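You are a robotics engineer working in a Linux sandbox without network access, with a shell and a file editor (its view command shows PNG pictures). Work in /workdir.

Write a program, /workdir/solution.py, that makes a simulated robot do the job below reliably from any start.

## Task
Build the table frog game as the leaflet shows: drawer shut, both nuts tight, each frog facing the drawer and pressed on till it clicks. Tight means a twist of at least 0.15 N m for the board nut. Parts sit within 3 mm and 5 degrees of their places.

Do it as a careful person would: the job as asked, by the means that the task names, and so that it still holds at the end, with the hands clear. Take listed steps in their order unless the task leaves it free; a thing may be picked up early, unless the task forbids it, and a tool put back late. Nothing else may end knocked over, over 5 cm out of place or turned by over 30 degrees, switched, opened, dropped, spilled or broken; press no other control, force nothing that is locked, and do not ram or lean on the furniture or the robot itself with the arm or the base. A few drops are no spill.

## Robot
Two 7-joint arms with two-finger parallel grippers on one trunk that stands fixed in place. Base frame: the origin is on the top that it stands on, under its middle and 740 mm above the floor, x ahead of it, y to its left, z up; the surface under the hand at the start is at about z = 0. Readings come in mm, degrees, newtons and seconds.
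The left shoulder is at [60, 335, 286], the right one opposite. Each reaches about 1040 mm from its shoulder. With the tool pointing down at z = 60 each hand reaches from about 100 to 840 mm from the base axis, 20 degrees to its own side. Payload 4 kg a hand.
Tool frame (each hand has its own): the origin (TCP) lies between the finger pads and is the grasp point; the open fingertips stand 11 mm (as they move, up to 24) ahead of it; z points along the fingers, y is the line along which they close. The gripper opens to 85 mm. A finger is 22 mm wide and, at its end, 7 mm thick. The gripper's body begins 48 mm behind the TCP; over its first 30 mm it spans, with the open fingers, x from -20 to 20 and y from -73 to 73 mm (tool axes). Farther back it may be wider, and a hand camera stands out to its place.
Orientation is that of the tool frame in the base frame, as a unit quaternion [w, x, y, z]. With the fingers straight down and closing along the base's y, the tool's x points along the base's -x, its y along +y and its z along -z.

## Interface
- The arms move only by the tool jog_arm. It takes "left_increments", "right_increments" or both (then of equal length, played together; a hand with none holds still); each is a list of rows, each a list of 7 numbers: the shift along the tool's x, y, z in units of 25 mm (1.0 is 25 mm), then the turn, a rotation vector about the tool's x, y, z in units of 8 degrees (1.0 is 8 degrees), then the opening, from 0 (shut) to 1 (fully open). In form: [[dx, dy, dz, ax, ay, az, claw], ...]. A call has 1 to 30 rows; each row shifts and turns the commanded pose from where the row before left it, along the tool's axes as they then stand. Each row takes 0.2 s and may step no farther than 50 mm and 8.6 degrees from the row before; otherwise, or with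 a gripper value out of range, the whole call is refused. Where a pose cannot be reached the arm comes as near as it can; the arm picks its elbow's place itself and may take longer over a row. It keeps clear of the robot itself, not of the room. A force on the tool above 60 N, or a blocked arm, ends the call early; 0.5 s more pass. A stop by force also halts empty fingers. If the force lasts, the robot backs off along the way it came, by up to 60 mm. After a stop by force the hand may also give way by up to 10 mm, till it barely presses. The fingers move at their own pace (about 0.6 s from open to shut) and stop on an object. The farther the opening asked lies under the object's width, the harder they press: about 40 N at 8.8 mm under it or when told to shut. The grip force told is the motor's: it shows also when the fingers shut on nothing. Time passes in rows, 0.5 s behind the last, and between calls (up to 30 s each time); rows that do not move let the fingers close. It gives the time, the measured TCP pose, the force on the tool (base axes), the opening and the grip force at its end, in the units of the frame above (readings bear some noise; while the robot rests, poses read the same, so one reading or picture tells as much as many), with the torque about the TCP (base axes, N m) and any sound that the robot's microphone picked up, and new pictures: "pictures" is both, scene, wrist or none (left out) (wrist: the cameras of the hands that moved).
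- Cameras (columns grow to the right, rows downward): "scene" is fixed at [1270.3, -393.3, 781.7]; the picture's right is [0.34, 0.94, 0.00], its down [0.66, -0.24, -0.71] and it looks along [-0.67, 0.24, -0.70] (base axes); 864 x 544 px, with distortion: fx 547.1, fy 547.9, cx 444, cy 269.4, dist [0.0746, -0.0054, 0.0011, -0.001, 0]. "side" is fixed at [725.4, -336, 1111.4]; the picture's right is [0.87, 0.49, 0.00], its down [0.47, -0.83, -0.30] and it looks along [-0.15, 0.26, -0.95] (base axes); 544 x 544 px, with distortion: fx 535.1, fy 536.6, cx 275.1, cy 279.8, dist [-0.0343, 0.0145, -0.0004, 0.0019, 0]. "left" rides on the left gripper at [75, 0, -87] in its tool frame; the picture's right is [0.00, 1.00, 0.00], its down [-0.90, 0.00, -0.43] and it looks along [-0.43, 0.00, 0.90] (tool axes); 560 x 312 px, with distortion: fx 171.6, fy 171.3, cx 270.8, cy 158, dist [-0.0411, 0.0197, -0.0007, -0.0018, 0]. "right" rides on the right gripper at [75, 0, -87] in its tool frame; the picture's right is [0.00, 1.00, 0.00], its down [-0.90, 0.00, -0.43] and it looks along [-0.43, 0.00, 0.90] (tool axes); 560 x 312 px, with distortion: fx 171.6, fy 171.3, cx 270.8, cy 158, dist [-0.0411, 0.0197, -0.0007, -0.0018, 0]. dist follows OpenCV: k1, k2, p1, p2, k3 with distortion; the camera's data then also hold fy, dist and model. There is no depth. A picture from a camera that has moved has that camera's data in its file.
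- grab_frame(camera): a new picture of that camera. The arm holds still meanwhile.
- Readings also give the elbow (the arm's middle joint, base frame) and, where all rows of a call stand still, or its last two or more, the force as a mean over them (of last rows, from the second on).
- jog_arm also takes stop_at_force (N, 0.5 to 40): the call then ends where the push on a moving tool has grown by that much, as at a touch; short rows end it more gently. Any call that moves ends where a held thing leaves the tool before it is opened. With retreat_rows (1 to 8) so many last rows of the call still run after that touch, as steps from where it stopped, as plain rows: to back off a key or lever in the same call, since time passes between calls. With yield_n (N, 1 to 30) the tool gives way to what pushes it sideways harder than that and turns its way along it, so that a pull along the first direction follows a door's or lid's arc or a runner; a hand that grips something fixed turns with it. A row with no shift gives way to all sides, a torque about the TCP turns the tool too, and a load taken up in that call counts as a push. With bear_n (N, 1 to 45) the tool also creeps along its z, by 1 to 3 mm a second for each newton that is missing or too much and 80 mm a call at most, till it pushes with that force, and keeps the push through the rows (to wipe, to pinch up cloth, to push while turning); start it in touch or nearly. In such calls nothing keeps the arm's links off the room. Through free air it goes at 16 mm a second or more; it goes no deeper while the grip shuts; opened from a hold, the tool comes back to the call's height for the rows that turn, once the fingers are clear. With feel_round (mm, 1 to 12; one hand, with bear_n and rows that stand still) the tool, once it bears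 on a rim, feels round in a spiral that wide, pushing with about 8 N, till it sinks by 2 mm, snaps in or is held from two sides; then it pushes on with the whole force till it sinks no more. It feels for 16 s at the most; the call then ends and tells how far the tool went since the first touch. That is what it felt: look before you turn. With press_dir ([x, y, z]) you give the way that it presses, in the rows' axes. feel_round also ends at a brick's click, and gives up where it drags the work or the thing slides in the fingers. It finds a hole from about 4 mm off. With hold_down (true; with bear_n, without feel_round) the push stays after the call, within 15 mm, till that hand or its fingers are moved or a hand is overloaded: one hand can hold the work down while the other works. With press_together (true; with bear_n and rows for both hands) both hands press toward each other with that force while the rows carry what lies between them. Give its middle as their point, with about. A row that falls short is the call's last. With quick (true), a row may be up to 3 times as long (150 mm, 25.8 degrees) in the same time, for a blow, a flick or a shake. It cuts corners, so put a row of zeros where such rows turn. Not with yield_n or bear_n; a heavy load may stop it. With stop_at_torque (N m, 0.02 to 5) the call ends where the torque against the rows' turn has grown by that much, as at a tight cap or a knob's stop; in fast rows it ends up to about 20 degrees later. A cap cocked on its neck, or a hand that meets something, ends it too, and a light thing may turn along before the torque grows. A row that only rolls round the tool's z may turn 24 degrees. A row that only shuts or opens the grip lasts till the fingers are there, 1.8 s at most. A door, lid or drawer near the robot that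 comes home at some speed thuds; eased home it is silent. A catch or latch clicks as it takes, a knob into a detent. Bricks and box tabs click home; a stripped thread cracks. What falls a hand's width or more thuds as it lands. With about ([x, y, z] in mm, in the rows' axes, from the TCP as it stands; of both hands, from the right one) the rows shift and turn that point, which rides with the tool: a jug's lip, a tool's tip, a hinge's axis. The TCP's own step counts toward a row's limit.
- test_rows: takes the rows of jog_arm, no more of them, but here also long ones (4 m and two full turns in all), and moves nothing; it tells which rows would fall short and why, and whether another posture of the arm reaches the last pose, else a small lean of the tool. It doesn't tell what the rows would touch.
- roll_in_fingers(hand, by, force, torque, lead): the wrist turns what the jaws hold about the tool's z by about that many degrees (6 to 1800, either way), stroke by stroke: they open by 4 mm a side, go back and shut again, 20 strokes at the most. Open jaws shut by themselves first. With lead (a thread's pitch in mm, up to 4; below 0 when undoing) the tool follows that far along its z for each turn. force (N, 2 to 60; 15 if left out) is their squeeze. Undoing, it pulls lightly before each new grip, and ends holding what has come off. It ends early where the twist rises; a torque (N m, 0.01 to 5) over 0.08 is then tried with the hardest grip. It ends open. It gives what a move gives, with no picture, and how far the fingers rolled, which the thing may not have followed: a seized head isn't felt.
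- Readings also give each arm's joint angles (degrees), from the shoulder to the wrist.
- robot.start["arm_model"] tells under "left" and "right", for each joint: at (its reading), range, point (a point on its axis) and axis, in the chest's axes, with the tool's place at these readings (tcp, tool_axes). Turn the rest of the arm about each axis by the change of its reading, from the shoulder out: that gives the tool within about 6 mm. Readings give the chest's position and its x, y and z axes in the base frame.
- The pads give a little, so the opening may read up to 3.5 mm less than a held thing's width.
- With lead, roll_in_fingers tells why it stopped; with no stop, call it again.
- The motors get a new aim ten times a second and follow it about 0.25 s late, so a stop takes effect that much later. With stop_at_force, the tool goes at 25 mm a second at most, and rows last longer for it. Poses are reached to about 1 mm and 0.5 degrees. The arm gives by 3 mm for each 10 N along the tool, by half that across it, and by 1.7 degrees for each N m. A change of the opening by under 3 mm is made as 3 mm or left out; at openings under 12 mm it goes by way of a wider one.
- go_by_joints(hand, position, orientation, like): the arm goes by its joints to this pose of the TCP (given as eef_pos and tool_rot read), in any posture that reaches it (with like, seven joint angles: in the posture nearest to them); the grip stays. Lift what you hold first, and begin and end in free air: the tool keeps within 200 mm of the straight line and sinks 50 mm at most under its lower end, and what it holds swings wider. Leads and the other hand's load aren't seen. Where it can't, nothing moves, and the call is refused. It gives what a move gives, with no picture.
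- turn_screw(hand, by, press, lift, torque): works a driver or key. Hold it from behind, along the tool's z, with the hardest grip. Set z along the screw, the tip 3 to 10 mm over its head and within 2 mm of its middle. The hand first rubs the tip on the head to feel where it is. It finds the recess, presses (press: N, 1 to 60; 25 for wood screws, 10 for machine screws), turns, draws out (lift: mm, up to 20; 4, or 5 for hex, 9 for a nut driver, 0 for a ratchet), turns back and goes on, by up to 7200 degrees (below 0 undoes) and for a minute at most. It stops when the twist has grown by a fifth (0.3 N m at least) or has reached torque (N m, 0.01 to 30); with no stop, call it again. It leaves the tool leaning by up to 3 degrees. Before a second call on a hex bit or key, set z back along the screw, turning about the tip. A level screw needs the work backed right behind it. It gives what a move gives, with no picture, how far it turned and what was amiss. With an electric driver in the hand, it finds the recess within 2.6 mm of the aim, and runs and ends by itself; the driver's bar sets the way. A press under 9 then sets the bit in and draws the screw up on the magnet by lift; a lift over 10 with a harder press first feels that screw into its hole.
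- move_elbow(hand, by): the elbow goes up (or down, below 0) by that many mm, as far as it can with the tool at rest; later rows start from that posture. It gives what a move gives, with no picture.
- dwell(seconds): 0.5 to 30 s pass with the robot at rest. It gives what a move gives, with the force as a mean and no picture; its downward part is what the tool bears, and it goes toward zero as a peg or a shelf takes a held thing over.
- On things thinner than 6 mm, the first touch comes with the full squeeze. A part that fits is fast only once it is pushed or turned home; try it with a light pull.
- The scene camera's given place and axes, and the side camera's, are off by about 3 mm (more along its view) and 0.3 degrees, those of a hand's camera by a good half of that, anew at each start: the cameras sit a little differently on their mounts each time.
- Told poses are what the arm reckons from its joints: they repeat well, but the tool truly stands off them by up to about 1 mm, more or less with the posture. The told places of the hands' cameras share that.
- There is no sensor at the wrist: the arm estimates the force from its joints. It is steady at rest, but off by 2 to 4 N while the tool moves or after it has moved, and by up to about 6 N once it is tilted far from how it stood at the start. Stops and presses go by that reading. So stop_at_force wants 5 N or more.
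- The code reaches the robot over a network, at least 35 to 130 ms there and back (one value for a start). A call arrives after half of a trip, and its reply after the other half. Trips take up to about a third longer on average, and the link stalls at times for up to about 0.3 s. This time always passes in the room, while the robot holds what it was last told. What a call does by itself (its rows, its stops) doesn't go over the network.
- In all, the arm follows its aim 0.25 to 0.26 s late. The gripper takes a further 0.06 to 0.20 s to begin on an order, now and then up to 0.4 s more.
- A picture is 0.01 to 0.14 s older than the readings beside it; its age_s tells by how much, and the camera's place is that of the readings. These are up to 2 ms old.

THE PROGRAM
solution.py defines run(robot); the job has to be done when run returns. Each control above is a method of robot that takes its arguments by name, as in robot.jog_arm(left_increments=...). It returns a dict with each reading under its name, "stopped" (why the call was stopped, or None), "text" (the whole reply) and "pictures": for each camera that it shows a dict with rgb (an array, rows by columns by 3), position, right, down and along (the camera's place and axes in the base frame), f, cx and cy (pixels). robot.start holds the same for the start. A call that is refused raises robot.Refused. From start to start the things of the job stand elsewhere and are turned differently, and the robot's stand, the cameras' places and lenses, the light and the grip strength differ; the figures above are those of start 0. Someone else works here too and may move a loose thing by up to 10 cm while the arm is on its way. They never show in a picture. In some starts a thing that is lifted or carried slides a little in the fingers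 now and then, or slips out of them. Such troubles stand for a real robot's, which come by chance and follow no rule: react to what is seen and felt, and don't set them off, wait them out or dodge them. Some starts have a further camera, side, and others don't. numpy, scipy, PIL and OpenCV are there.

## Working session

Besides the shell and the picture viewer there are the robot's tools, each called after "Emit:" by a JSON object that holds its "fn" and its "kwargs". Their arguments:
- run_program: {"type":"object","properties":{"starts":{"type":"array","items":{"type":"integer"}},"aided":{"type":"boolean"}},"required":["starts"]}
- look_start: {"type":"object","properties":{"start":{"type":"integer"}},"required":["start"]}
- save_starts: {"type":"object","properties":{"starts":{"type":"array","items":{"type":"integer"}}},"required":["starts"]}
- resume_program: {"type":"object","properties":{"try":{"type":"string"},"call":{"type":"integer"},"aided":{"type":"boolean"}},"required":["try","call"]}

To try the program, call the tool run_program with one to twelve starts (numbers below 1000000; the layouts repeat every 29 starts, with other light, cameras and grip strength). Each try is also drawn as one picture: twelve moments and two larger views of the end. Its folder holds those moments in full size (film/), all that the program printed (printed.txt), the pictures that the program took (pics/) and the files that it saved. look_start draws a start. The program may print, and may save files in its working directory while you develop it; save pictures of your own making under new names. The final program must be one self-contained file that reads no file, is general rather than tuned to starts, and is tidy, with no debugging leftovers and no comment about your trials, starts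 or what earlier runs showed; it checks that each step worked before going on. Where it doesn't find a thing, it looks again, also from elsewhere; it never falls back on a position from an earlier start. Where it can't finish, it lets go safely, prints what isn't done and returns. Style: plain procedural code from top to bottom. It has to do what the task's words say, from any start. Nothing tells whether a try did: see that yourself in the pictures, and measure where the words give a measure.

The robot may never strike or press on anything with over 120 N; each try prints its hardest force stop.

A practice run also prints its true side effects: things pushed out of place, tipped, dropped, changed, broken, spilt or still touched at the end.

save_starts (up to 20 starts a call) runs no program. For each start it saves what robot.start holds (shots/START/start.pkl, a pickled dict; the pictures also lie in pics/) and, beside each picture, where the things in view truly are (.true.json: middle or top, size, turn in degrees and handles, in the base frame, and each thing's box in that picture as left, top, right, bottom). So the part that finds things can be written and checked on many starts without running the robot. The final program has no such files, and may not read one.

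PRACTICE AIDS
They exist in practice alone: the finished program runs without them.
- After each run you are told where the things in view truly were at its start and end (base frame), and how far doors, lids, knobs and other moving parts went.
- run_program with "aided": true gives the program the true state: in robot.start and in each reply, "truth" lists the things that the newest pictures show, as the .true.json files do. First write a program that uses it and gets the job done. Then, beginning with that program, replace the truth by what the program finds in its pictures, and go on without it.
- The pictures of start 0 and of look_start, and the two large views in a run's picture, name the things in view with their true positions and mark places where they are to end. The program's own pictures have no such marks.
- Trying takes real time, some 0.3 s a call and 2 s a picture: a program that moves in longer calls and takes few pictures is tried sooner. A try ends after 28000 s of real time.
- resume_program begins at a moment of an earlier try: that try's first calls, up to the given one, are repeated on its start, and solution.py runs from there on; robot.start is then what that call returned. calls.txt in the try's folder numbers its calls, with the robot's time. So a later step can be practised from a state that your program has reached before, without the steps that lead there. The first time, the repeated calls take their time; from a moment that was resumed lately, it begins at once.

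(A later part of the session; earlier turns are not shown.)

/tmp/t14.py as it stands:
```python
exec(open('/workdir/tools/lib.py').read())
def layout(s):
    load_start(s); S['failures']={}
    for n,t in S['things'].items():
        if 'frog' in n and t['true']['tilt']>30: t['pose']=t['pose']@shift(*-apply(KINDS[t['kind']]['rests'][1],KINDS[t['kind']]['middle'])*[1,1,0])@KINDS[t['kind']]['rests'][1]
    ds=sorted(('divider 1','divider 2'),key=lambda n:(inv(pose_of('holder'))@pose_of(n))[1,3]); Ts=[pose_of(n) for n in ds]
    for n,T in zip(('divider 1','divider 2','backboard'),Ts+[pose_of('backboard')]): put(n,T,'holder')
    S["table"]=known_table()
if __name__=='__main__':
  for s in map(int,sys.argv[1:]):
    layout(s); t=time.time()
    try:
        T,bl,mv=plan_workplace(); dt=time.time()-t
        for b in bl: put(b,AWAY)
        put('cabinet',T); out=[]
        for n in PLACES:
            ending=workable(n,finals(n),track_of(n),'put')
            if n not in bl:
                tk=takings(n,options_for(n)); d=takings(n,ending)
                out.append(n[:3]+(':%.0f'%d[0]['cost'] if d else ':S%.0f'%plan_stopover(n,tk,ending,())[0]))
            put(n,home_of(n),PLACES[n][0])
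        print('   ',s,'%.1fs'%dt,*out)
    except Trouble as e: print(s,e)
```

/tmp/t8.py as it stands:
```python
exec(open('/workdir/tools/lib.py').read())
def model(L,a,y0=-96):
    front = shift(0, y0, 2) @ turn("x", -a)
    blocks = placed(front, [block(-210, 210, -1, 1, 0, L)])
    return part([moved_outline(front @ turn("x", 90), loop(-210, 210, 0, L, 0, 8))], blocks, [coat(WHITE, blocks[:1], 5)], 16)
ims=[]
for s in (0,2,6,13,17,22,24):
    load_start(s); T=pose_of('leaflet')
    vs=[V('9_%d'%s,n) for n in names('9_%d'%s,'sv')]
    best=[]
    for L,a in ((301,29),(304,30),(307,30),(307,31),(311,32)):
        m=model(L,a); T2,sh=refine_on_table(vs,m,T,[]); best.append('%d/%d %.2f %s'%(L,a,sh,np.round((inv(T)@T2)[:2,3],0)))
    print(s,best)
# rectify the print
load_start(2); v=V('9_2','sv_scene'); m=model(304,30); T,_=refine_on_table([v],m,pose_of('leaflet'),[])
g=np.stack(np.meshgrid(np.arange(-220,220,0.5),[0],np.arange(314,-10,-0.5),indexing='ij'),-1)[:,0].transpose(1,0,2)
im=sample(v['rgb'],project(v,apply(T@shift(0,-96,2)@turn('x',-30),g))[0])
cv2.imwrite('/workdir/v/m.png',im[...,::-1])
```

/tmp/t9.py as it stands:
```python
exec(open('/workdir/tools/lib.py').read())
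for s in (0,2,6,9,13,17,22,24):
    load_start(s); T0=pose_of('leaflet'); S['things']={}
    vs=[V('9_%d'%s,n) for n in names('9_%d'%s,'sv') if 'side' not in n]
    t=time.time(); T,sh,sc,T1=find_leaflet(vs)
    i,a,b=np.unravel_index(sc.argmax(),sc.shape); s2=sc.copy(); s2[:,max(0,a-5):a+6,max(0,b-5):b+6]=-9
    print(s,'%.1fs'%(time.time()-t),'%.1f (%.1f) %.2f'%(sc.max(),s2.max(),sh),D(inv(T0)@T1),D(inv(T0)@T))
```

```bash
cd /workdir && cat dev/h_find.py
```

```text
# ---------------------------------------------------------------- finding things by their colours

EVIDENCE = np.array([  # for a colour that is expected (row), what it counts when this one is seen (column)
    # unknown grey white red brown wood brass green blue
    [0, 0, 0, 0, 0, 0, 0, 0, 0],
    [0, 0, 0, 0, 0, 0, 0, 0, 0],
    [0, -0.4, 1, -0.3, -0.3, -0.3, -0.3, -0.3, -0.3],
    [0, -1, -0.5, 1, 0.2, -0.4, -0.4, -0.5, -0.5],
    [0, -1, -1, 0.4, 1, 0.2, -0.3, -0.5, -0.5],
    [0, -1, -1, -0.4, 0.2, 1, 0.3, -0.5, -0.5],
    [0, -1, -0.2, -0.3, 0.3, 0.7, 1, -0.5, -0.5],
    [0, -0.7, -1, -0.3, -0.3, -0.3, -0.3, 1, -0.3],
    [0, -0.7, -1, 0, -0.3, -0.3, 0, 0, 1],
    [0, 0.3, 1, -1, -1, -1, -1, -1, -1],
    [0, -0.4, -0.7, 0.5, 0.5, 0.5, 1, 1, 0.3]])

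MIDDLE = np.array([450.0, 0.0, 0.0])  # of what the arms can reach
AWAY = shift(0, 0, -5000)  # the pose of a thing that has not been found


def colours_in(view):
    """Each pixel's colour, judged against the table's grey."""
    if "colours" not in view:
        table = np.mgrid[0:900:12, -350:350:12, 0:1].reshape(3, -1).T.astype(float)
        table = table[in_picture(view, *project(view, table))]
        table = table[~hidden(view["pose"][:3, 3], table, view["screens"] + thing_blocks(), 5)]
        seen = sample(view["soft"], project(view, table)[0]) if len(table) > 50 else view["soft"].reshape(-1, 3)
        plain = (np.ptp(seen, axis=1) < 0.38 * seen.max(1)) & (seen.max(1) > 30)
        grey = np.median(seen[plain], 0) if plain.any() else 128
        hue, saturation, value = cv2.split(cv2.cvtColor(np.float32(view["soft"] / grey), cv2.COLOR_RGB2HSV))
        by_hue = np.array([RED, BROWN, WOOD, BRASS, UNKNOWN, GREEN, UNKNOWN, BLUE, UNKNOWN, RED])
        colours = by_hue[np.digitize(hue, [9.5, 21.5, 31, 60, 95, 180, 195, 265, 335])]
        plain = saturation < np.where(colours >= GREEN, 0.17, 0.24)
        colours[plain] = np.where(value > 1.3, WHITE, GREY)[plain]
        colours[value < np.where(plain, 0.3, 0.14)] = UNKNOWN
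        view["colours"] = colours
    return view["colours"]


def colours_at(view, points, screens, only=np.arange(9) > 0):
    """The colours seen toward these points; unknown where something known stands before them."""
    pixels, depth = project(view, points)
    inside = in_picture(view, pixels, depth)
    colours = np.zeros(len(points), int)
    colours[inside] = colours_in(view)[tuple(np.round(pixels[inside]).astype(int).T[::-1])]
    ask = np.flatnonzero(only[colours])
    colours[ask[hidden(view["pose"][:3, 3], points[ask], view["screens"] + screens, 3)]] = UNKNOWN
    return colours, inside


def level_grid(centre, cell, count):
    """A square of count by count points round the centre, at its height."""
    steps = (np.arange(count) - count // 2) * cell
    return np.stack(np.meshgrid(steps, steps, [0], indexing="ij"), -1).reshape(-1, 3) + centre


def main_colour(skin):
    return np.bincount(skin[skin[:, 3] != BROWN, 3].astype(int)).argmax()


def likely_spots(views, skin, cell, centre, radius, screens, count):
    """Where, within the radius round the centre, the pictures agree in showing the skin's main colour amid grey."""
    main = main_colour(skin)
    cell = max(1.5 * cell, radius / 130)
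    size = 2 * int(radius / cell) + 1
    grid = level_grid([*centre[:2], np.median(skin[skin[:, 3] == main, 2])], cell, size)
    colours, inside = map(np.array, zip(*(colours_at(view, grid, screens, EVIDENCE[main] > 0.5) for view in views)))
    votes, grey = ((seen.sum(0) / (inside.sum(0) + 0.3 * len(views))).reshape(size, size) ** 2
                   for seen in (EVIDENCE[main][colours] > 0.5, colours == GREY))
    width = skin[:, :2].std(0).mean() / cell
    votes = ndimage.gaussian_filter(votes, width) - ndimage.gaussian_filter(votes, 2.5 * width)
    votes *= 0.02 + ndimage.gaussian_filter(grey, 2.5 * width)
    peaks = np.flatnonzero((votes == ndimage.maximum_filter(votes, int(3 * width) + 2)) & (votes > 1e-4))
    return grid[peaks[np.argsort(-votes.ravel()[peaks])[:count]]]


def best_views(views, spot, cell, screens):
    """The few views that show the spot largest, most from above and least hidden."""
    near = level_grid(spot, 4 * cell, 5)
    worth = [np.mean(colours_at(view, near, screens)[0] != UNKNOWN) ** 2 * view["K"][0, 0] ** 0.7
             * (view["pose"][2, 3] - spot[2]) / np.sum((view["pose"][:3, 3] - spot) ** 2) for view in views]
    return [views[i] for i in np.argsort(worth)[::-1][:3] if worth[i] >= 0.4 * max(worth)]


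def match(view, skin, cell, spot, yaws, screens):
    """How well the view shows the skin, for each turn and each shift on a grid round the spot: 1 at best."""
    size = 64
    eye = view["pose"][:3, 3] - spot
    seen = colours_at(view, level_grid(spot, cell, size), screens)[0].reshape(size, size)
    scale = eye[2] / np.maximum(eye[2] - (skin[:, 2] - spot[2]), 20)
    turned = np.exp(1j * np.radians(yaws))[:, None] * (skin[:, 0] + 1j * skin[:, 1])
    cast = (complex(*eye[:2]) * (1 - scale) + turned * scale) / cell
    rows, columns = (np.clip(np.round(c).astype(int) + size // 2, 0, size - 1) for c in (cast.real, cast.imag))
    drawn = np.zeros((len(yaws), size, size), np.uint8)
    drawn[np.arange(len(yaws))[:, None], rows, columns] = skin[:, 3]
    own = np.unique(drawn)[1:]
    around = ndimage.maximum_filter(drawn > 0, (1, 5, 5)) & (drawn == 0)
    pairs = [(drawn == c, EVIDENCE[c][seen]) for c in own] + [(around, -0.5 * (seen > GREY) - 0.5 * (EVIDENCE[own].max(0)[seen] > 0.5))]
    total = sum(np.conj(fft.rfft2(np.float32(a))) * fft.rfft2(np.float32(b)) for a, b in pairs)
    return fft.fftshift(fft.irfft2(total), (1, 2))[:, 20:45, 20:45] / (drawn > 0).sum((1, 2))[:, None, None]


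def shape_of(name):
    """The model of a thing together with all that it bears."""
    parts = [(inv(pose_of(name)) @ pose_of(n), kind_of(n)) for n in S["things"] if rides(n, name)]
    return {**kind_of(name), "blocks": blocks_on(name), "skin": np.concatenate([moved_skin(T, p["skin"]) for T, p in parts]),
            "outline": np.concatenate([moved_outline(T, p["outline"]) for T, p in parts])}


def on_table(part, T):
    """The nearest pose in which the part rests on the table."""
    rest = max(part["rests"], key=lambda rest: rest[2, :3] @ T[2, :3])
    frame = T @ inv(rest)
    return flat(*frame[:2, 3], yaw_of(frame)) @ rest


def refine(views, part, T, spreads, screens, reaches=(8, 5, 3, 2, 1.5), axes=np.eye(4)):
    """Fits a pose by shifts and turns along these axes; returns it and the share of the outline that is found."""
    middle = shift(*apply(T, part["middle"]) - axes[:3, 3]) @ axes
    rest = inv(middle) @ T
    x, share = fit_outline([(view, part, lambda x: middle @ nudge(x) @ rest, screens) for view in views], spreads, reaches)
    return middle @ nudge(x) @ rest, share


def refine_on_table(views, part, T, screens, reaches=(8, 5, 3, 2, 1.5)):
    T = on_table(part, T)
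    rocking = 0.15 if T[2, 2] > 0.9 else 2.5
    return refine(views, part, T, [6, 6, 0.6, rocking, rocking, 6 if part["symmetry"] > 10 else 0.01], screens, reaches)


def best_fit(fit, T, step, enough):
    """Starts a fit from T, then from a step to each side of it, as it may have caught on a neighbouring edge."""
    best = fit(T)
    for aside in np.concatenate([np.diag([step, step, 6]), -np.diag([step, step, 6])]):
        if best[1] < enough:
            best = max(best, fit(T @ flat(*aside)), key=lambda result: result[1])
    return best


def search(name, views, centre, radius, count):
    """For the likeliest spots round the centre: how well the thing fits there, and in which pose; the best first."""
    part, screens = shape_of(name), thing_blocks(name)
    cell, skin, yaws = part["cell"], part["skin"], np.arange(0, part["symmetry"], 10.0)
    middle = skin[skin[:, 3] == main_colour(skin), :3].mean(0)
    rests = [shift(*-apply(rest, middle) * [1, 1, 0]) @ rest for rest in part["rests"]]
    results = []
    for spot in likely_spots(views, moved_skin(rests[-1], skin), cell, centre, radius, screens, count):
        best, matches, fits = best_views(views, spot, cell, screens), [], []
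        for rest in rests:
            lying = moved_skin(rest, skin)
            scores = np.mean([match(view, lying[np.argsort(lying[:, 2])], cell, spot, yaws, screens) for view in best], 0)
            tops = scores.max((1, 2))
            for i in np.flatnonzero((tops >= np.roll(tops, 1)) & (tops >= np.roll(tops, -1))):
                offset = (np.array(np.unravel_index(scores[i].argmax(), scores[i].shape)) - 12) * cell
                matches.append((float(tops[i]), flat(*spot[:2] + offset, yaws[i]) @ rest))
        matches.sort(key=lambda m: -m[0])
        for score, T in matches[:5]:
            if score > max(0.05, matches[0][0] - 0.2):
                T, share = refine_on_table(best, part, T, screens, (5, 3, 2, 1.5))
                fits.append((0.5 * score + share, T, score, share))
        for _, T, score, _ in sorted(fits, key=lambda f: -f[0])[:1]:
            T, share = best_fit(lambda T: refine_on_table(best, part, T, screens), T, cell, 0.75 if cell > 3 else 0)
            results.append((0.5 * score + share, T, score, share))
    return sorted(results, key=lambda f: -f[0])


def find_in(views, name, centre, radius):
    """Looks for a thing in these pictures and, once the hands may go low, makes sure of it from close by."""
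    part = kind_of(name)
    put(name, AWAY)
    for merit, T, *more in search(name, views, centre, radius, 6)[:4]:
        DBG('  far', name, '%.2f %.2f %.2f' % (merit, *more), P(T))
        if S["ground"] is TABLE:
            middle, distance = apply(T, part["middle"]), 180 + 10 * part["cell"]
            close = [view for view in views if np.linalg.norm(apply(view["pose"], (0, 0, distance)) - middle) < 80]
            if len(close) < 2:
                put(name, T)
                close = views_round(middle, 2, distance)
                views += close
                put(name, AWAY)
            merit, T, *more = (search(name, close, middle, 110, 3) + [(0, T, 0, 0)])[0] if close else (0, T, 0, 0)
            DBG('  near', name, '%.2f %.2f %.2f' % (merit, *more), P(T))
        if merit > (0.82 if S["ground"] is TABLE else 0.58):
            put(name, T)
            return True
    return False


def find_leaflet(views):
    """Puts the leaflet where its print is seen best, and tells whether its outline lies there too."""
    part, size = KINDS["leaflet"], 128
    cell, skin = part["cell"], part["skin"]
    seen = {z: np.array([colours_at(view, level_grid(MIDDLE + z * UP, cell, size), [])[0] for view in views]) for z in set(skin[:, 2])}
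    layers = [(EVIDENCE[int(c)][seen[z]].sum(0) / (np.sum(seen[z] > 0, 0) + 1.5)).reshape(size, size) for z, c in skin[:, 2:]]
    yaws = np.arange(0, 360, 4)
    steps = [np.round(apply(turn("z", yaw), skin[:, :3])[:, :2] / cell).astype(int) for yaw in yaws]
    scores = np.array([sum(np.roll(layer, -step, (0, 1)) for layer, step in zip(layers, row)) for row in steps])
    i, *place = np.unravel_index(scores.argmax(), scores.shape)
    T, share = refine_on_table(views, part, flat(*MIDDLE[:2] + (np.array(place) - size // 2) * cell, yaws[i]), [], (12, 8, 5, 3, 2))
    DBG('  leaflet %.1f %.2f' % (scores.max(), share), P(T))
    put("leaflet", T)
    return share > 0.3


def find(name, views):
    """Looks for a thing all over the table: in these pictures first, then in new ones from elsewhere."""
    for aside in (0, 50, -50, 100):
        if aside or not views:
            views[:] = overview(aside)
        if find_leaflet(views) if name == "leaflet" else find_in(views, name, MIDDLE, 750):
            return
    raise Trouble(f"the {name} isn't to be seen")


def find_again(name):
    """Looks for a thing that isn't where it was: first round its last place, then everywhere."""
    last = pose_of(name)[:3, 3] * [1, 1, 0]
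    if pose_of(name)[2, 3] < -1000 or not find_in(views_round(last, 2, 320), name, last, 200):
        find(name, [])


def calibrate(hand):
    """Finds how a hand's camera sits on its mount, from pictures of the cabinet from four sides."""
    def fit(T):
        shots = [(view, KINDS["cabinet"], lambda x, eye=view["pose"]: eye @ nudge(x[:6]) @ inv(eye) @ T @ flat(*x[6:]),
                  thing_blocks("cabinet")) for view in views]
        x, share = fit_outline(shots, [2, 2, 3, 0.25, 0.25, 0.25, 8, 8, 3], (10, 6, 4, 3, 2, 1.5))
        return (inv(nudge(x[:6])), T @ flat(*x[6:])), share

    for _ in range(3):
        views = views_round(apply(pose_of("cabinet"), (0, 0, 50)), 4, 230, hand)
        (mount, T), share = best_fit(fit, pose_of("cabinet"), 8, 0.8)
        DBG('  mount', hand, D(mount), P(T), '%.2f' % share)
        if share > 0.65:
            S["mount"][hand] = mount
            put("cabinet", T)
            return
        for _, T, *more in search("cabinet", views[-1:], pose_of("cabinet")[:3, 3], 200, 1):
            put("cabinet", T)
    raise Trouble("the cabinet isn't to be seen clearly")


def known_table():
    """The outline round all things and the arms' feet: the table is sure to reach that far."""
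    points = [apply(pose_of(name), kind_of(name)["skin"][:, :3]) for name in S["things"]]
    points += [ring(*column(hand)[0][:3, 3], 50)[:, :3] for hand in HANDS]
    return cv2.convexHull(np.float32(np.concatenate(points)[:, :2]))


def survey():
    """Finds every thing on the table, and how the cameras sit on the hands."""
    for name in ("leaflet", "cabinet", "holder", "drawer", "board", "wheel", "big frog", "small frog 1", "small frog 2", "nut 1", "nut 2"):
        S["things"][name] = {"kind": name.rstrip(" 12"), "on": None, "pose": AWAY}
    names = list(S["things"])
    for name, y in (("divider 1", -50), ("divider 2", 0), ("backboard", 50)):
        S["things"][name] = {"kind": name.rstrip(" 12"), "on": "holder", "pose": shift(0, y, 10)}
    for hand in HANDS:
        glide(hand, raised(tool(hand), max(0, 340 - tool(hand)[2, 3])), pace=40)
    S["ground"], views = UNSEEN, []
    for name in names[:5]:
        find(name, views)
    S["ground"] = TABLE
    for hand in HANDS[::-1]:
        calibrate(hand)
    for name in names[5:]:
        find(name, views)
    S["table"] = known_table()
```

```bash
cd /workdir && cat dev/i_handle.py
```

```text
# ---------------------------------------------------------------- choosing a hand and a grip

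def options_for(name):
    """Each grip of a thing with each hand; those that went wrong before cost more."""
    return [{**grip, "hand": hand, "key": (name, hand, i), "cost": grip["cost"] + S["failures"].get((name, hand, i), 0)}
            for hand in HANDS for i, grip in enumerate(kind_of(name)["grips"])]


def off_table(poses, option):
    """Whether the hand keeps off the table at each of these tool poses."""
    blocks = hand_blocks(option["width"])
    return (clearance(poses, blocks[:10], [TABLE]) > 0.5) & (clearance(poses, blocks[10:], [TABLE]) > 8)


def workable(name, options, track, stage):
    """The options with which a thing can be led along a track of its poses, and be let go at the end; the best first.

    Each gets, under the stage's name, the posture to begin in: "take" goes the way backward, "put" forward."""
    found = []
    for hand in HANDS:
        still = thing_blocks(name, *HANDS) + POST + [column(other(hand))]
        mine = [option for option in options if option["hand"] == hand and off_table(track[-1] @ option["pose"], option)[0]]
        poses = [o["pose"] @ o["slant"] if stage == "take" else o["pose"] for o in mine]
        paths = np.array([[T @ pose for T in track] + [backed(track[-1] @ pose, d) for d in (20, 45, 70)] for pose in poses])
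        rooms = np.array([clearance(path, hand_blocks(o["gape"]), still + [column(hand)]).min() for o, path in zip(mine, paths)])
        free = np.flatnonzero(rooms > 0.5)
        if len(free):
            Q, costs = postures_for(hand, paths[free] if stage == "take" else paths[free, ::-1], still + [TABLE])
            found += [{**mine[i], stage: q, "cost": mine[i]["cost"] + cost + 3 * max(0, 8 - rooms[i])}
                      for i, q, cost in zip(free, Q, costs) if np.isfinite(cost)]
    return sorted(found, key=lambda option: option["cost"])


def downward(T):
    return [raised(T, 70), raised(T, 25), T]


def on_known_table(spots, inset):
    """Which spots lie so far inside the part of the table that is known: among the things and the arms' feet."""
    return np.array([cv2.pointPolygonTest(S["table"], spot.tolist(), True) > inset for spot in spots])


def table_poses(inset, step, turns):
    spots = level_grid(MIDDLE, step, 1500 // step)[:, :2]
    return np.array([shift(*spot) for spot in spots[on_known_table(spots, inset)]])[:, None] @ [turn("z", yaw) for yaw in turns]


def awkwardness(spots):
    """Grows where an arm has to stretch for a spot, or to fold."""
    far = np.linalg.norm(np.reshape(spots, (-1, 1, 2)) - [S["arm"][hand]["points"][1, :2] for hand in HANDS], axis=2)
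    near = np.minimum(far.min(1) - 330, np.linalg.norm(np.reshape(spots, (-1, 2)), axis=1) - 280)
    return 0.1 * np.maximum(0, far.max(1) - 560) + 0.2 * np.maximum(0, -near)


def free_poses(name, rest, reserved):
    """Poses in which a thing could rest on the table, clear of everything, the roomy and handy ones first."""
    skin = apply(rest, kind_of(name)["skin"][:, :3])
    middle, half = (skin.max(0) + skin.min(0))[:2] / 2, np.ptp(skin, axis=0)[:2] / 2
    frames = table_poses(10 + half.min() / 2, 20, yaw_of(pose_of("cabinet")) + np.arange(0, 360, 45)).reshape(-1, 4, 4)
    still = thing_blocks(name, *HANDS) + POST + [column(hand) for hand in HANDS]
    room = clearance(frames, [block(-half[0], half[0], -half[1], half[1], 0, 150)], still + list(reserved), 80.0)
    cost = awkwardness(frames[:, :2, 3]) - 0.4 * room + 0.01 * np.linalg.norm(frames[:, :2, 3] - pose_of(name)[:2, 3], axis=1)
    cost += np.random.default_rng(sum(S["failures"].values())).uniform(0, 15, len(cost))
    return [frames[i] @ shift(*-middle) @ rest for i in np.argsort(cost) if room[i] > 8]


def plan_stopover(name, taking, wanted, reserved):
    """A grip, and a pose on the table from which one of the wanted grips can be had, or from which it can be stood up."""
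    part = kind_of(name)
    lying = max(part["rests"], key=lambda rest: rest[2, :3] @ pose_of(name)[2, :3])
    standing = [option for option in options_for(name) if off_table(np.array([np.eye(4), lying]) @ option["pose"], option).all()]
    for rest, later in ((np.eye(4), wanted), (lying, standing)):
        first = [option for option in taking if off_table(rest @ option["pose"], option)[0]][:8]
        plans = []
        for T in free_poses(name, rest, reserved)[:80] if first and later else []:
            putting = workable(name, first, downward(T), "put")
            again = putting and workable(name, later[:10], downward(T)[1:], "take")
            if again:
                plans.append((putting[0]["cost"] + again[0]["cost"] + len(plans), putting[0], T))
            if len(plans) == 8:
                break
        if plans:
            return min(plans, key=lambda plan: plan[0])
    return np.inf, None, None


# ---------------------------------------------------------------- keeping track of things

def locate(view, name, slack=3.0):
    """Corrects the pose of a thing, after that of what bears it, by a picture; slack is how far off it may be."""
    part, on = shape_of(name), S["things"][name]["on"]
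    if on:
        locate(view, on, slack)
    T = pose_of(name)
    if on:
        spreads, axes = np.array([0.6, 0.6, 0.4, 1, 0.4, 0.4]) * slack, T
    else:
        rocking = 0.2 if T[2, 2] > 0.9 else 2.5
        spreads, axes = np.array([slack, slack, 0.3 * slack, rocking, rocking, slack]), np.eye(4)
        T = on_table(part, T) if slack > 1 else T
    spreads[5] = 0.01 if part["symmetry"] <= 10 else 12 if part["round"] else spreads[5]
    fit = lambda T: refine([view], part, T, spreads, thing_blocks(name), (4, 3, 2, 1.5), axes)
    leans = (0, -5, 5, -10, 10) if on == "holder" else (0,)
    T, share = max((best_fit(fit, T @ turn("x", lean), 4, 0.6 * (lean == 0)) for lean in leans), key=lambda result: result[1])
    DBG('  locate', name, '%.2f' % share, D(inv(pose_of(name)) @ T))
    if share < 0.5:
        S["lost"].add(name)
        raise Trouble(f"the {name} isn't where it was")
    put(name, T, on)


def inspect(name, count=1):
    """Corrects the pose of a thing by pictures taken for the purpose; one of them at least has to show it there."""
    for view in views_round(apply(pose_of(name), kind_of(name)["middle"]), count, 220):
        lost = set(S["lost"])
        try:
            locate(view, name)
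            return True
        except Trouble:
            S["lost"] = lost
    return False


def see_held(view, hand):
    """Corrects, by a picture, how a thing sits in the fingers: it may have slid down or swung between the pads."""
    name = held_by(hand)
    part, axes = kind_of(name), tool(hand) @ shift(0, 0, fingertip(opening_of(hand)) - 8)
    axes = axes @ turn("y", np.degrees(np.arctan2(-axes[2, 0], -axes[2, 2])))
    spreads = [1, 0.5, 4, 0.5 if part["round"] else 1.5, 4, 0.01 if part["symmetry"] <= 10 else 8 if part["round"] else 1.5]
    part = {**part, "middle": apply(inv(pose_of(name)), axes[:3, 3])}
    fits = [refine([view], part, raised(pose_of(name), -down), spreads, thing_blocks(name), (8, 5, 3, 2, 1.5), axes) for down in (0, 5, 10)]
    T, share = fits[np.argmax([share for _, share in fits] + np.array([0.03, 0, 0]))]
    DBG('  held', name, '%.2f' % share, D(S["things"][name]["grip"]["pose"] @ inv(inv(T) @ tool(hand))))
    if share > 0.45:
        put(name, T, hand)


def find_lost():
    """Looks again for each thing that wasn't where it was thought to be."""
    for name in S["things"]:
        if name in S["lost"]:
            if pose_of(name)[2, 3] < -1000 or not inspect(name, 2):
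                find_again(name)
            S["lost"].discard(name)


# ---------------------------------------------------------------- taking and putting

def let_go(hand):
    """Opens the fingers and draws the hand back; what it held stays on the table unless it is told otherwise."""
    name = held_by(hand)
    put(name, pose_of(name))
    set_claw(hand, S["things"][name]["grip"]["gape"])
    glide(hand, backed(tool(hand), 70), pace=15)


def come_near(option):
    """Brings a hand, with its fingers set, to where it begins its way to a grip."""
    park(other(option["hand"]))
    set_claw(option["hand"], option["gape"])
    travel(option["hand"], option["take"])


def pick(name, option):
    """Takes a thing with this hand and grip, and lifts it."""
    hand = option["hand"]
    S["failures"][option["key"]] = S["failures"].get(option["key"], 0) + 15
    DBG('pick', name, option["key"], '%.0f' % option["cost"], P(pose_of(name)), P(pose_of(name) @ option["pose"]))
    come_near(option)
    planned = pose_of(name)
    locate(look(hand), name)
    if gap(planned, pose_of(name))[0] > 15:
        raise Trouble(f"the {name} has moved")
    grasp = pose_of(name) @ option["pose"] @ option["slant"]
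    glide(hand, backed(grasp, 60), backed(grasp, 30), pace=12)
    glide(hand, grasp, pace=5, stop_at_force=10)
    arrived = gap(tool(hand), grasp)[0] < 3
    if arrived:
        glide(hand, blend(grasp, pose_of(name) @ option["pose"], 0.65), pace=2)
        set_claw(hand, 0)
    DBG('  grasp', D(inv(grasp) @ tool(hand)), 'opening', opening_of(hand), 'of', option["width"], S["now"][hand + "_grip_force"])
    if not arrived or abs(opening_of(hand) - option["width"] + 1) > 4.5:
        set_claw(hand, option["gape"])
        glide(hand, backed(tool(hand), 70), pace=15)
        S["lost"].add(name)
        raise Trouble(f"the fingers didn't get hold of the {name}")
    x, _, z = (inv(tool(hand)) @ pose_of(name) @ option["pose"])[:3, 3]
    S["things"][name].update(on=hand, pose=shift(x, 0, z) @ inv(option["pose"]), grip=option)
    glide(hand, raised(tool(hand), 25), pace=6)
    glide(hand, backed(tool(hand), 45), pace=12)
    S["failures"][option["key"]] -= 15
    see_held(look(hand), hand)


def holding(name, T):
    """The tool pose that brings a held thing into this pose."""
    return T @ inv(S["things"][name]["pose"])


def set_down(hand, T):
    """Lowers the held thing onto the table."""
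    name = held_by(hand)
    see_held(look(hand), hand)
    glide(hand, holding(name, raised(T, 60)), holding(name, raised(T, 20)), pace=12)
    glide(hand, holding(name, raised(T, -2)), pace=4, stop_at_force=7)
    DBG('  set down', name, D(inv(T) @ pose_of(name)), S["now"][hand + "_ft_force"])
    if pose_of(name)[2, 3] - T[2, 3] > 7:
        glide(hand, raised(tool(hand), 60), pace=12)
        raise Trouble(f"something is in the way under the {name}")
    let_go(hand)
    put(name, on_table(kind_of(name), pose_of(name)))
    locate(look(hand), name)


def carry(name, option):
    """Takes a thing, unless the hand has it already, and brings it to the start of the option's track."""
    if not held_by(option["hand"]):
        pick(name, option)
    park(other(option["hand"]))
    travel(option["hand"], option["put"])


def takings(name, options):
    """Of these options, the ones by which a thing can be taken now; or the one by which it is held."""
    thing = S["things"][name]
    if thing["on"] in HANDS:
        return [{**thing["grip"], "pose": inv(thing["pose"]), "cost": 0}]
    return workable(name, options, downward(pose_of(name))[1:], "take")


def finals(name):
    return sorted((option for option in options_for(name) if option["final"]), key=lambda option: option["cost"])


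def move_aside(name, wanted, reserved=()):
    _, option, T = plan_stopover(name, takings(name, options_for(name)), wanted, reserved)
    if option is None:
        raise Trouble(f"there is no way to move the {name} to a free spot")
    DBG('stopover', name, P(T))
    carry(name, option)
    set_down(option["hand"], T)


def fetch(name, track):
    """Brings a thing to the start of a track, in a grip that can lead it along that; returns the hand."""
    for _ in range(4):
        ending = workable(name, finals(name), track, "put")
        direct = workable(name, [option for option in takings(name, ending) if option["final"]], track, "put")
        DBG('fetch', name, len(ending), len(direct), ['%.0f' % o["cost"] for o in direct[:3]])
        if direct:
            carry(name, direct[0])
            return direct[0]["hand"]
        if not ending:
            break
        move_aside(name, ending)
    raise Trouble(f"no grip leads the {name} to its place")


def reach_for(name, ways, track):
    """Brings an empty hand, in the best of these grips, to the last of a thing's poses; returns the hand and the grip."""
    options = workable(name, [{**grip, "hand": hand} for hand in HANDS for grip in ways], track, "take")
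    if not options:
        raise Trouble(f"no hand gets at the {name}")
    come_near(options[0])
    glide(options[0]["hand"], track[-1] @ options[0]["pose"], pace=10, stop_at_force=12)
    return options[0]["hand"], options[0]["pose"]


def look_at_work(hand, base, slack):
    """Corrects, by one picture, the poses of what a hand holds and of the thing that it is to go into."""
    view = look(hand)
    see_held(view, hand)
    locate(view, base, slack)


def aim(hand, base, goal):
    """Brings the held thing into a pose given in another thing's frame, by pictures that show them both."""
    name = held_by(hand)
    for slack in (3, 1, 1, 1):
        look_at_work(hand, base, slack)
        far, angle = gap(pose_of(name), pose_of(base) @ goal)
        DBG('  aim', D(inv(pose_of(base) @ goal) @ pose_of(name)))
        glide(hand, holding(name, pose_of(base) @ goal), pace=10, stop_at_force=12)
        if far < 2 and angle < 1.5:
            return


def insert(hand, base, goal, depth, way=-UP):
    """Leads the held thing along a way, by depth, into its goal; where it catches, it feels for the opening.

    The goal and the way are given in the base's frame."""
    name = held_by(hand)

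    def left():
        return (goal - inv(pose_of(base)) @ pose_of(name))[:3, 3] @ way

    def slide(far, **limits):
        glide(hand, shift(*pose_of(base)[:3, :3] @ way * far) @ tool(hand), pace=4, **limits)
        DBG('  slid', D(inv(pose_of(base) @ goal) @ pose_of(name)), S["now"][hand + "_ft_force"])

    for feel in (2, 3, 4):
        aim(hand, base, shift(*-(depth + 4) * way) @ goal)
        slide(left() + 1, stop_at_force=7)
        if left() > max(depth - 4, depth / 2):
            bear(hand, pose_of(base)[:3, :3] @ way, 9, feel_round=feel)
            DBG('  felt', D(inv(pose_of(base) @ goal) @ pose_of(name)), S["now"][hand + "_ft_force"])
        if 2 < left() < depth - 2:
            slide(left() + 1, stop_at_force=7)
        see_held(look(hand), hand)
        DBG('  inserted', D(inv(pose_of(base) @ goal) @ pose_of(name)), S["now"][hand + "_ft_force"])
        if left() < 2 + 0.06 * depth:
            return
        slide(left() - depth - 8)
    raise Trouble(f"the {name} doesn't go into the {base}")
```

```bash
cd /workdir && cat dev/j_job.py dev/x_dbg.py dev/t8.py dev/t9.py
```

```text
# ---------------------------------------------------------------- the job

PLACES = {  # in the leaflet's order: what each part goes into, its pose in that, and how deep it goes in
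    "drawer": ("cabinet", shift(0, -25, 11), 126),
    "divider 1": ("drawer", flat(-26, 17, 90, 5), 29), "divider 2": ("drawer", flat(26, 17, 90, 5), 29),
    "board": ("cabinet", shift(0, -12.5, 62), 14),
    "nut 1": ("cabinet", shift(-88, -42, 70), 6), "nut 2": ("cabinet", shift(88, -42, 70), 6),
    "small frog 1": ("board", shift(-60, 32.5, 8), 7), "small frog 2": ("board", shift(60, 32.5, 8), 7),
    "big frog": ("board", shift(0, 32.5, 8), 7),
    "wheel": ("board", shift(0, -27.5, 16.3), 11),
    "backboard": ("cabinet", shift(0, 63, 62), 18)}
WORKROOM = [block(-95, 95, -75, 75, 0, 150), block(-100, 100, -255, -75, 0, 150),  # the cabinet and the drawer's way to it
            block(-88, 88, -42, -42, 250, 400, 100)]  # the hand as it turns the nuts


def home_of(name):
    base, goal, _ = PLACES[name]
    return pose_of(base) @ goal


def track_of(name):
    """The poses through which a part is led to its place."""
    if name == "drawer":
        return [home_of(name) @ shift(0, -out, up) for out, up in ((140, 70), (140, 2), (90, 2), (35, 2))]
    return [raised(home_of(name), height) for height in (PLACES[name][2] + 55, PLACES[name][2] + 15, 0)]


def is_in(name):
    return S["things"][name]["on"] == PLACES[name][0]


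def sits(name):
    """Whether a part is in its place, as last seen; a nut or the wheel may be turned about its axis."""
    home, T = home_of(name), pose_of(name)
    far = np.linalg.norm(apply(home, kind_of(name)["middle"]) - apply(T, kind_of(name)["middle"]))
    axes = {"nut": [2], "wheel": [0]}.get(S["things"][name]["kind"], [0, 1, 2])
    return is_in(name) and far < 2.5 and all(home[:3, i] @ T[:3, i] > np.cos(np.radians(4)) for i in axes)


def can_be_built():
    """Whether, with the cabinet where it is now thought to be, each part can be led to its place in its turn."""
    for name, (base, _, _) in PLACES.items():
        options = workable(name, finals(name), track_of(name), "put")
        if not options or (name == "backboard" and not takings(name, options)):
            return False
        put(name, home_of(name), base)
    return True


def plan_workplace():
    """A pose for the cabinet with room to work on it, and the loose things that are in the way there."""
    now = on_table(KINDS["cabinet"], pose_of("cabinet"))
    poses = np.concatenate([[now], *table_poses(80, 25, range(0, 360, 15))])
    cost = awkwardness(poses[:, :2, 3]) + 0.01 * np.linalg.norm(poses[:, :2, 3] - now[:2, 3], axis=1) + 25
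    cost[0] -= 25
    loose = [name for name in PLACES if S["things"][name]["on"] is None and name != "drawer"]
    fixed = clearance(poses, WORKROOM, thing_blocks("cabinet", *loose) + POST + [column(hand) for hand in HANDS], 60.0)
    cost += np.where((fixed > 8) & on_known_table((poses @ shift(0, -170))[:, :2, 3], 50), 0.3 * (60 - fixed), np.inf)
    keep = np.flatnonzero(np.isfinite(cost))
    in_way = np.array([clearance(poses[keep], WORKROOM, placed(pose_of(name), kind_of(name)["blocks"])) < 8 for name in loose])
    cost = cost[keep] + np.array([50 if name == "board" else 25 for name in loose]) @ in_way
    taking = takings("cabinet", options_for("cabinet"))
    things = S["things"]
    for i in np.argsort(cost)[:40]:
        T, blocking = poses[keep[i]], [name for name, hit in zip(loose, in_way[:, i]) if hit]
        S["things"] = {name: {**thing, "pose": AWAY} if name in blocking else dict(thing) for name, thing in things.items()}
        movable = keep[i] == 0 or workable("cabinet", taking, downward(T), "put")
        put("cabinet", T)
        usable = movable and can_be_built()
        S["things"] = things
        if usable:
            DBG('workplace', P(T), 'stay' if keep[i] == 0 else 'move', blocking, '%.0f' % cost[i])
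            return T, blocking, keep[i] > 0
    raise Trouble("there is no room to work on the cabinet")


def place_cabinet():
    """Makes room to work on the cabinet, by moving it or what lies near it."""
    for _ in range(6):
        T, blocking, move = plan_workplace()
        if blocking:
            move_aside(blocking[0], finals(blocking[0]), placed(T, WORKROOM))
        elif move:
            set_down(fetch("cabinet", downward(T)), T)
        else:
            return
    raise Trouble("the cabinet didn't get to a place with room")


def leave(hand, T):
    """Lets go of a part that has been put in, and looks how it sits."""
    name = held_by(hand)
    let_go(hand)
    put(name, T, PLACES[name][0])
    locate(look(hand), name)
    DBG('  left', name, D(inv(home_of(name)) @ pose_of(name)))


def fit_drawer(name):
    """Slides the drawer in as far as the fingers allow, then pushes it shut by its knob."""
    base, goal, depth = PLACES[name]
    if not is_in(name):
        place_cabinet()
        hand = fetch(name, track_of(name))
        aim(hand, base, shift(0, -140, 15) @ goal)
        insert(hand, base, shift(0, -36, 2) @ goal, depth - 36, np.array([0.0, 1.0, 0.0]))
        leave(hand, home_of(name) @ shift(0, -35))
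    pushes = grips((0, -87, 17), 0, 90, (0,), 0) + grips((0, -88, 17), 0, 90, (-15, 15, -30, 30), 0)
    home = home_of(name)
    hand, push = reach_for(name, pushes, [home, pose_of(name) @ shift(0, -12)])
    glide(hand, home @ shift(0, 4) @ push, pace=4, stop_at_force=8)
    DBG('  pushed', D(inv(home) @ tool(hand) @ inv(push)), S["now"][hand + "_ft_force"])
    put(name, home @ shift(0, min(0, (inv(home) @ tool(hand) @ inv(push))[1, 3])), base)
    back = shift(*-15 * home[:3, 1]) @ tool(hand)
    glide(hand, back, backed(back, 70), pace=15)
    S["lost"].add(name)


def lower_in(name):
    """Lowers a part into its place."""
    hand = fetch(name, track_of(name))
    insert(hand, *PLACES[name])
    if name == "backboard": DBG('  deeper', glide(hand, raised(tool(hand), -15), pace=3, stop_at_force=7), D(inv(home_of(name)) @ pose_of(name)))
    leave(hand, home_of(name))


def fit_nut(name):
    """Sets a nut on its stud and turns it down till it is tight."""
    base, goal, depth = PLACES[name]
    if is_in(name):
        hand, _ = reach_for(name, finals(name), [pose_of(name)])
    else:
        hand = fetch(name, track_of(name))
        aim(hand, base, raised(goal, depth + 4))
        glide(hand, holding(name, home_of(name)), pace=3, stop_at_force=6)
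        DBG('  nut down', D(inv(home_of(name)) @ pose_of(name)), S["now"][hand + "_ft_force"])
        put(name, pose_of(name), base)
    within = inv(tool(hand)) @ pose_of(name)
    for _ in range(2):
        stopped = call("roll_in_fingers", hand=hand, by=1800, force=20, torque=0.25, lead=1)
        DBG('  rolled', D(inv(home_of(name)) @ tool(hand) @ within))
        if stopped:
            break
    tight = "twist" in str(stopped)
    put(name, home_of(name) if tight else tool(hand) @ within, base)
    S["claw"][hand] = 45
    glide(hand, backed(tool(hand), 70), pace=15)
    locate(look(hand), name)
    DBG('  left', name, D(inv(home_of(name)) @ pose_of(name)))
    if tight and sits(name):
        S["fast"].add(name)


def fit_frog(name):
    """Sets a frog on its peg and presses it on till it clicks: by its foot, and on its head if that doesn't do."""
    base, goal, depth = PLACES[name]
    clicks = S["clicks"]
    if is_in(name):
        top = kind_of(name)["skin"][:, 2].max()
        hand, _ = reach_for(name, grips((0, 4, top + 12), 0, 90, (0,), 0), [pose_of(name)])
        bear(hand, -UP, 45, 15)
        DBG('  pressed on top', D(inv(home_of(name)) @ tool(hand)), S["now"][hand + "_ft_force"])
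        glide(hand, backed(tool(hand), 70), pace=15)
        S["lost"].add(name)
    else:
        hand = fetch(name, track_of(name))
        insert(hand, base, raised(goal, 2), depth - 2)
        for force in (12, 17, 22, 27, 32):
            if S["clicks"] == clicks:
                bear(hand, -UP, force, 8)
                DBG('  pressed', force, D(inv(home_of(name)) @ pose_of(name)), S["now"][hand + "_ft_force"])
        if S["clicks"] == clicks: DBG('  pull', glide(hand, raised(tool(hand), 5), pace=1, stop_at_force=7), D(inv(home_of(name)) @ pose_of(name)), bear(hand, -UP, 28, 10), D(inv(home_of(name)) @ pose_of(name)))
        S["fast"] |= {name} if S["clicks"] > clicks else set()
        leave(hand, home_of(name) @ turn("z", yaw_of(inv(home_of(name)) @ pose_of(name))))
    if S["clicks"] > clicks:
        S["fast"].add(name)


def is_done(name):
    return sits(name) and (name in S["fast"] or not name.startswith(("nut", "small frog", "big frog")))


def get_ready(name):
    """Before a part is worked on: finds what was lost and empties the hands of anything else."""
    find_lost()
    for hand in HANDS:
        if held_by(hand) not in (None, name) and not (held_by(hand) == "cabinet" and name == "drawer"):
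            move_aside(held_by(hand), finals(held_by(hand)))


def build(name):
    """Works on a part until it is seen to be in its place."""
    step = {"drawer": fit_drawer, "nut": fit_nut, "small frog": fit_frog, "big frog": fit_frog}.get(S["things"][name]["kind"], lower_in)
    for _ in range(5):
        try:
            get_ready(name)
            if is_done(name):
                return
            step(name)
        except Trouble as trouble:
            print(f"{name}: {trouble}")
            DBG('TROUBLE', name, trouble)
    raise Trouble(f"the {name} didn't get into its place")


import pickle, time, sys, os
np.set_printoptions(precision=2, suppress=True, linewidth=170)
def P(T):
    return '[%.1f %.1f %.1f | yaw %.1f tilt %.1f]' % (*T[:3, 3], yaw_of(T), np.degrees(np.arccos(min(1, abs(T[2, 2])))))
def D(T):
    return '[%.2f %.2f %.2f | %.2f %.2f %.2f]' % (*T[:3, 3], *rotvec(T))
def DBG(*a):
    line = '%6.1f c%d ' % (S['now'].get('t', 0), S.get('calls', 0)) + ' '.join(str(x) for x in a)
    if S.get('log'): open('log.txt', 'a').write(line + '\n')
    else: print(line)
TRUE_KIND = {'frog game cabinet': 'cabinet', 'lane drawer': 'drawer', 'lane divider': 'divider', 'painted backboard': 'backboard', 'hole board': 'board', 'mill wheel': 'wheel', 'board nut': 'nut', 'big brass frog': 'big frog', 'small brass frog': 'small frog', 'leaflet': 'leaflet', 'board holder': 'holder'}
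def things_from_truth(truth):
    S['things'] = {}
    count = {}
    for t in truth:
        k = TRUE_KIND[t['name']]; count[k] = count.get(k, 0) + 1
        name = k + ' %d' % count[k] if k in ('divider', 'nut', 'small frog') else k
        T = flat(*t['centre'][:2], t['yaw'], 10 if k in ('divider', 'backboard') else 0)
        S['things'][name] = {'kind': k, 'on': None, 'pose': T, 'true': t}
    if 'holder' not in S['things']:
        S['things']['holder'] = {'kind': 'holder', 'on': None, 'pose': pose_of('backboard') @ shift(0, -50, -10)}
def save_view(name, view):
    pickle.dump({k: v for k, v in view.items() if k != 'soft'}, open(name + '.pkl', 'wb'))
class Spy:
    """counts calls and logs stops"""
    def __init__(self, robot): self.robot = robot; self.Refused = robot.Refused; self.start = robot.start
    def __getattr__(self, name):
        def f(**k):
            S['calls'] = S.get('calls', 0) + 1
            try: r = getattr(self.robot, name)(**k)
            except self.Refused as e:
                S['calls'] -= 1; DBG('    REFUSED', name, e, {a: np.round(b, 1) for a, b in k.items() if 'increments' not in a and a != 'hand'}, 'from', joints(k['hand']) if 'hand' in k else ''); raise
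            extra = [l for l in r.get('text', '').split('\n') if l and not l.startswith(('left_', 'right_', 't:', 'chest')) and 'joints allow' not in l] if name != 'grab_frame' else []
            if r.get('stopped') or extra: DBG('    <%s>' % name, {a: b for a, b in k.items() if 'increments' not in a and a not in ('position', 'orientation', 'like')}, ' / '.join(extra).replace('the force on the tool changed by as much as was asked', 'touch').replace("; the commanded pose now lies on the row's line, as far along as the tool got", '')[:600])
            return r
        return f
_look = look
def look(camera):
    v = _look(camera)
    S['pics'] = S.get('pics', 0) + 1
    if S.get('log'):
        w = {k: x for k, x in v.items() if k not in ('soft',)}; w['things'] = {n: dict(t) for n, t in S['things'].items()}; w['poses'] = {n: pose_of(n) for n in S['things']}; w['S'] = {k: x for k, x in S.items() if k not in ('robot', 'now', 'ground')}
        pickle.dump(w, open('v%04d.pkl' % S['calls'], 'wb'))
    return v
def checkpoint(name):
    pickle.dump({k: v for k, v in S.items() if k not in ('robot', 'now', 'ground')}, open('ck_%s.pkl' % name.replace(' ', '_'), 'wb'))
    DBG('== checkpoint', name, 'cpu %.0f' % time.process_time(), 'pics', S.get('pics'))
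def dev_begin(robot, ck=None):
    if ck:
        d = pickle.load(open(ck, 'rb')); S.update(d.get('S', d)); S.update(robot=Spy(robot), now=robot.start, ground=TABLE)
        robot.start.setdefault('pictures', {}); robot.start['pictures'] = dict.fromkeys(['scene'])
    else: begin(Spy(robot))
    S['log'] = True


def true_report():
    truth = {}
    for camera in ('scene', 'side', 'left', 'right'):
        try: r = S['robot'].robot.grab_frame(camera=camera)
        except Exception as e: continue
        for t in r.get('truth') or []: truth[t['name'], tuple(t['centre'])] = t
    pickle.dump(list(truth.values()), open('truth_end.pkl', 'wb'))


def build_from(first):
    try:
        for name in list(PLACES)[list(PLACES).index(first):]:
            build(name); checkpoint(name)
        print('ALL DONE')
    except Trouble as t: print('GAVE UP', t)
    true_report()


def run(robot):
    dev_begin(robot)
    survey(); checkpoint('survey')
    build_from('drawer')
```

```bash
cd /workdir && (timeout 500 python3 /tmp/t14.py $(seq 0 13) > /tmp/o1.txt 2>&1 &) ; timeout 500 python3 /tmp/t14.py $(seq 14 28) > /tmp/o2.txt 2>&1; sleep 5; cat /tmp/o1.txt /tmp/o2.txt
```

```text
   0.0 c0 workplace [425.0 -75.0 0.0 | yaw 165.0 tilt 0.0] move ['small frog 1'] 62
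    0 3.4s dra:S86 div:46 div:59 boa:18 nut:43 nut:32 sma:S69 big:S34 whe:36 bac:38
   0.0 c0 workplace [450.0 -50.0 0.0 | yaw 60.0 tilt 0.0] move [] 30
    1 3.2s dra:S100 div:43 div:61 boa:13 nut:31 nut:30 sma:Sinf sma:S109 big:S40 whe:35 bac:26
   0.0 c0 workplace [425.0 -25.0 0.0 | yaw -30.0 tilt 0.0] move ['small frog 1'] 53
    2 3.2s dra:S83 div:41 div:60 boa:13 nut:S53 nut:32 sma:S40 big:S71 whe:25 bac:21
   0.0 c0 workplace [500.0 0.0 0.0 | yaw -90.0 tilt 0.0] move ['board'] 77
    3 3.2s dra:S100 div:48 div:66 nut:30 nut:33 sma:S68 sma:S77 big:S63 whe:26 bac:25
   0.0 c0 workplace [453.0 19.0 0.0 | yaw 5.0 tilt 0.0] stay ['wheel'] 35
    4 3.2s dra:S73 div:44 div:64 boa:14 nut:31 nut:42 sma:S32 sma:S69 big:S105 bac:15
   0.0 c0 workplace [500.0 0.0 0.0 | yaw 105.0 tilt 0.0] move [] 31
    5 3.1s dra:S107 div:45 div:65 boa:18 nut:S69 nut:30 sma:Sinf sma:S37 big:S42 whe:34 bac:19
   0.0 c0 workplace [475.0 75.0 0.0 | yaw -15.0 tilt 0.0] move [] 38
    6 3.4s dra:40 div:33 div:53 boa:23 nut:31 nut:33 sma:S66 sma:S45 big:S38 whe:33 bac:11
   0.0 c0 workplace [400.0 -50.0 0.0 | yaw 15.0 tilt 0.0] move ['small frog 1', 'wheel'] 77
    7 3.1s dra:S79 div:39 div:59 boa:16 nut:32 nut:29 sma:S31 big:S67 bac:16
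   0.0 c0 workplace [475.0 75.0 0.0 | yaw 90.0 tilt 0.0] move [] 41
    8 3.1s dra:S97 div:40 div:60 boa:16 nut:46 nut:36 sma:S37 sma:Sinf big:S65 whe:31 bac:20
   0.0 c0 workplace [189.0 -89.0 0.0 | yaw 96.0 tilt 0.0] stay ['small frog 2'] 53
    9 2.8s dra:42 div:39 div:58 boa:11 nut:S100 nut:42 sma:S45 big:S70 whe:27 bac:25
   0.0 c0 workplace [450.0 -50.0 0.0 | yaw 30.0 tilt 0.0] move [] 39
    10 3.1s dra:S81 div:43 div:63 boa:18 nut:26 nut:36 sma:S36 sma:S34 big:S34 whe:S67 bac:18
   0.0 c0 workplace [375.0 -100.0 0.0 | yaw 165.0 tilt 0.0] move [] 27
    11 3.3s dra:S71 div:41 div:58 boa:12 nut:28 nut:45 sma:S40 sma:S36 big:S36 whe:Sinf bac:23
   0.0 c0 workplace [475.0 -50.0 0.0 | yaw -30.0 tilt 0.0] move ['small frog 2'] 54
    12 3.1s dra:S123 div:43 div:62 boa:15 nut:32 nut:47 sma:S47 big:S42 whe:33 bac:30
   0.0 c0 workplace [525.0 -50.0 0.0 | yaw 0.0 tilt 0.0] move [] 39
    13 3.3s dra:S81 div:47 div:68 boa:15 nut:30 nut:31 sma:S75 sma:S35 big:30 whe:36 bac:21
   0.0 c0 workplace [400.0 -100.0 0.0 | yaw 15.0 tilt 0.0] move [] 29
    14 3.4s dra:79 div:37 div:56 boa:17 nut:34 nut:29 sma:S49 sma:S38 big:S85 whe:Sinf bac:15
   0.0 c0 workplace [462.0 -199.0 0.0 | yaw 63.0 tilt 0.0] stay [] 15
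    15 3.0s dra:S80 div:41 div:60 boa:13 nut:33 nut:34 sma:S82 sma:S34 big:S70 whe:41 bac:21
   0.0 c0 workplace [458.0 -9.0 0.0 | yaw 1.0 tilt 0.0] stay ['wheel'] 37
    16 3.1s dra:S97 div:42 div:62 boa:14 nut:30 nut:31 sma:S112 sma:S72 big:27 bac:18
   0.0 c0 workplace [525.0 50.0 0.0 | yaw 105.0 tilt 0.0] move [] 46
    17 2.9s dra:S77 div:48 div:70 boa:18 nut:S54 nut:29 sma:S36 sma:S34 big:S67 whe:36 bac:20
   0.0 c0 workplace [425.0 100.0 0.0 | yaw 90.0 tilt 0.0] move [] 32
    18 3.4s dra:S89 div:40 div:59 boa:19 nut:27 nut:S78 sma:S81 sma:S34 big:S65 whe:30 bac:21
   0.0 c0 workplace [475.0 -175.0 0.0 | yaw -45.0 tilt 0.0] move [] 36
    19 2.8s dra:S85 div:46 div:62 boa:13 nut:26 nut:24 sma:S36 sma:S72 big:S32 whe:34 bac:28
   0.0 c0 workplace [417.0 -17.0 0.0 | yaw 14.0 tilt 0.0] stay [] 0
    20 2.9s dra:S78 div:49 div:62 boa:13 nut:28 nut:32 sma:S39 sma:S36 big:S35 whe:52 bac:25
   0.0 c0 workplace [300.0 -150.0 0.0 | yaw 45.0 tilt 0.0] move ['big frog'] 57
    21 3.2s dra:S69 div:54 div:64 boa:18 nut:45 nut:26 sma:S45 sma:S30 whe:43 bac:25
   0.0 c0 workplace [425.0 50.0 0.0 | yaw -15.0 tilt 0.0] move [] 34
    22 3.1s dra:79 div:38 div:58 boa:12 nut:S57 nut:33 sma:S49 sma:S75 big:S65 whe:29 bac:20
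   0.0 c0 workplace [525.0 -200.0 0.0 | yaw -60.0 tilt 0.0] move [] 40
    23 2.8s dra:S90 div:45 div:67 boa:14 nut:29 nut:30 sma:S101 sma:S37 big:S46 whe:Sinf bac:31
   0.0 c0 workplace [425.0 -25.0 0.0 | yaw 15.0 tilt 0.0] move ['wheel'] 61
    24 3.5s dra:S82 div:40 div:59 boa:15 nut:32 nut:30 sma:S32 sma:S78 big:S40 bac:15
   0.0 c0 workplace [514.0 54.0 0.0 | yaw -7.0 tilt 0.0] stay ['big frog', 'wheel'] 64
    25 3.0s dra:58 div:51 div:71 boa:17 nut:26 nut:33 sma:S76 sma:S33 bac:23
   0.0 c0 workplace [475.0 25.0 0.0 | yaw 90.0 tilt 0.0] move [] 34
    26 3.0s dra:S111 div:41 div:61 boa:17 nut:29 nut:31 sma:S87 sma:S36 big:S38 whe:29 bac:21
   0.0 c0 workplace [275.0 -125.0 0.0 | yaw 0.0 tilt 0.0] move ['small frog 1'] 60
    27 3.0s dra:67 div:66 div:85 boa:16 nut:65 nut:25 sma:S74 big:S72 whe:S48 bac:18
   0.0 c0 workplace [400.0 -275.0 0.0 | yaw 90.0 tilt 0.0] move [] 42
    28 2.8s dra:S71 div:44 div:61 boa:13 nut:28 nut:25 sma:S35 sma:S69 big:S44 whe:37 bac:29
```

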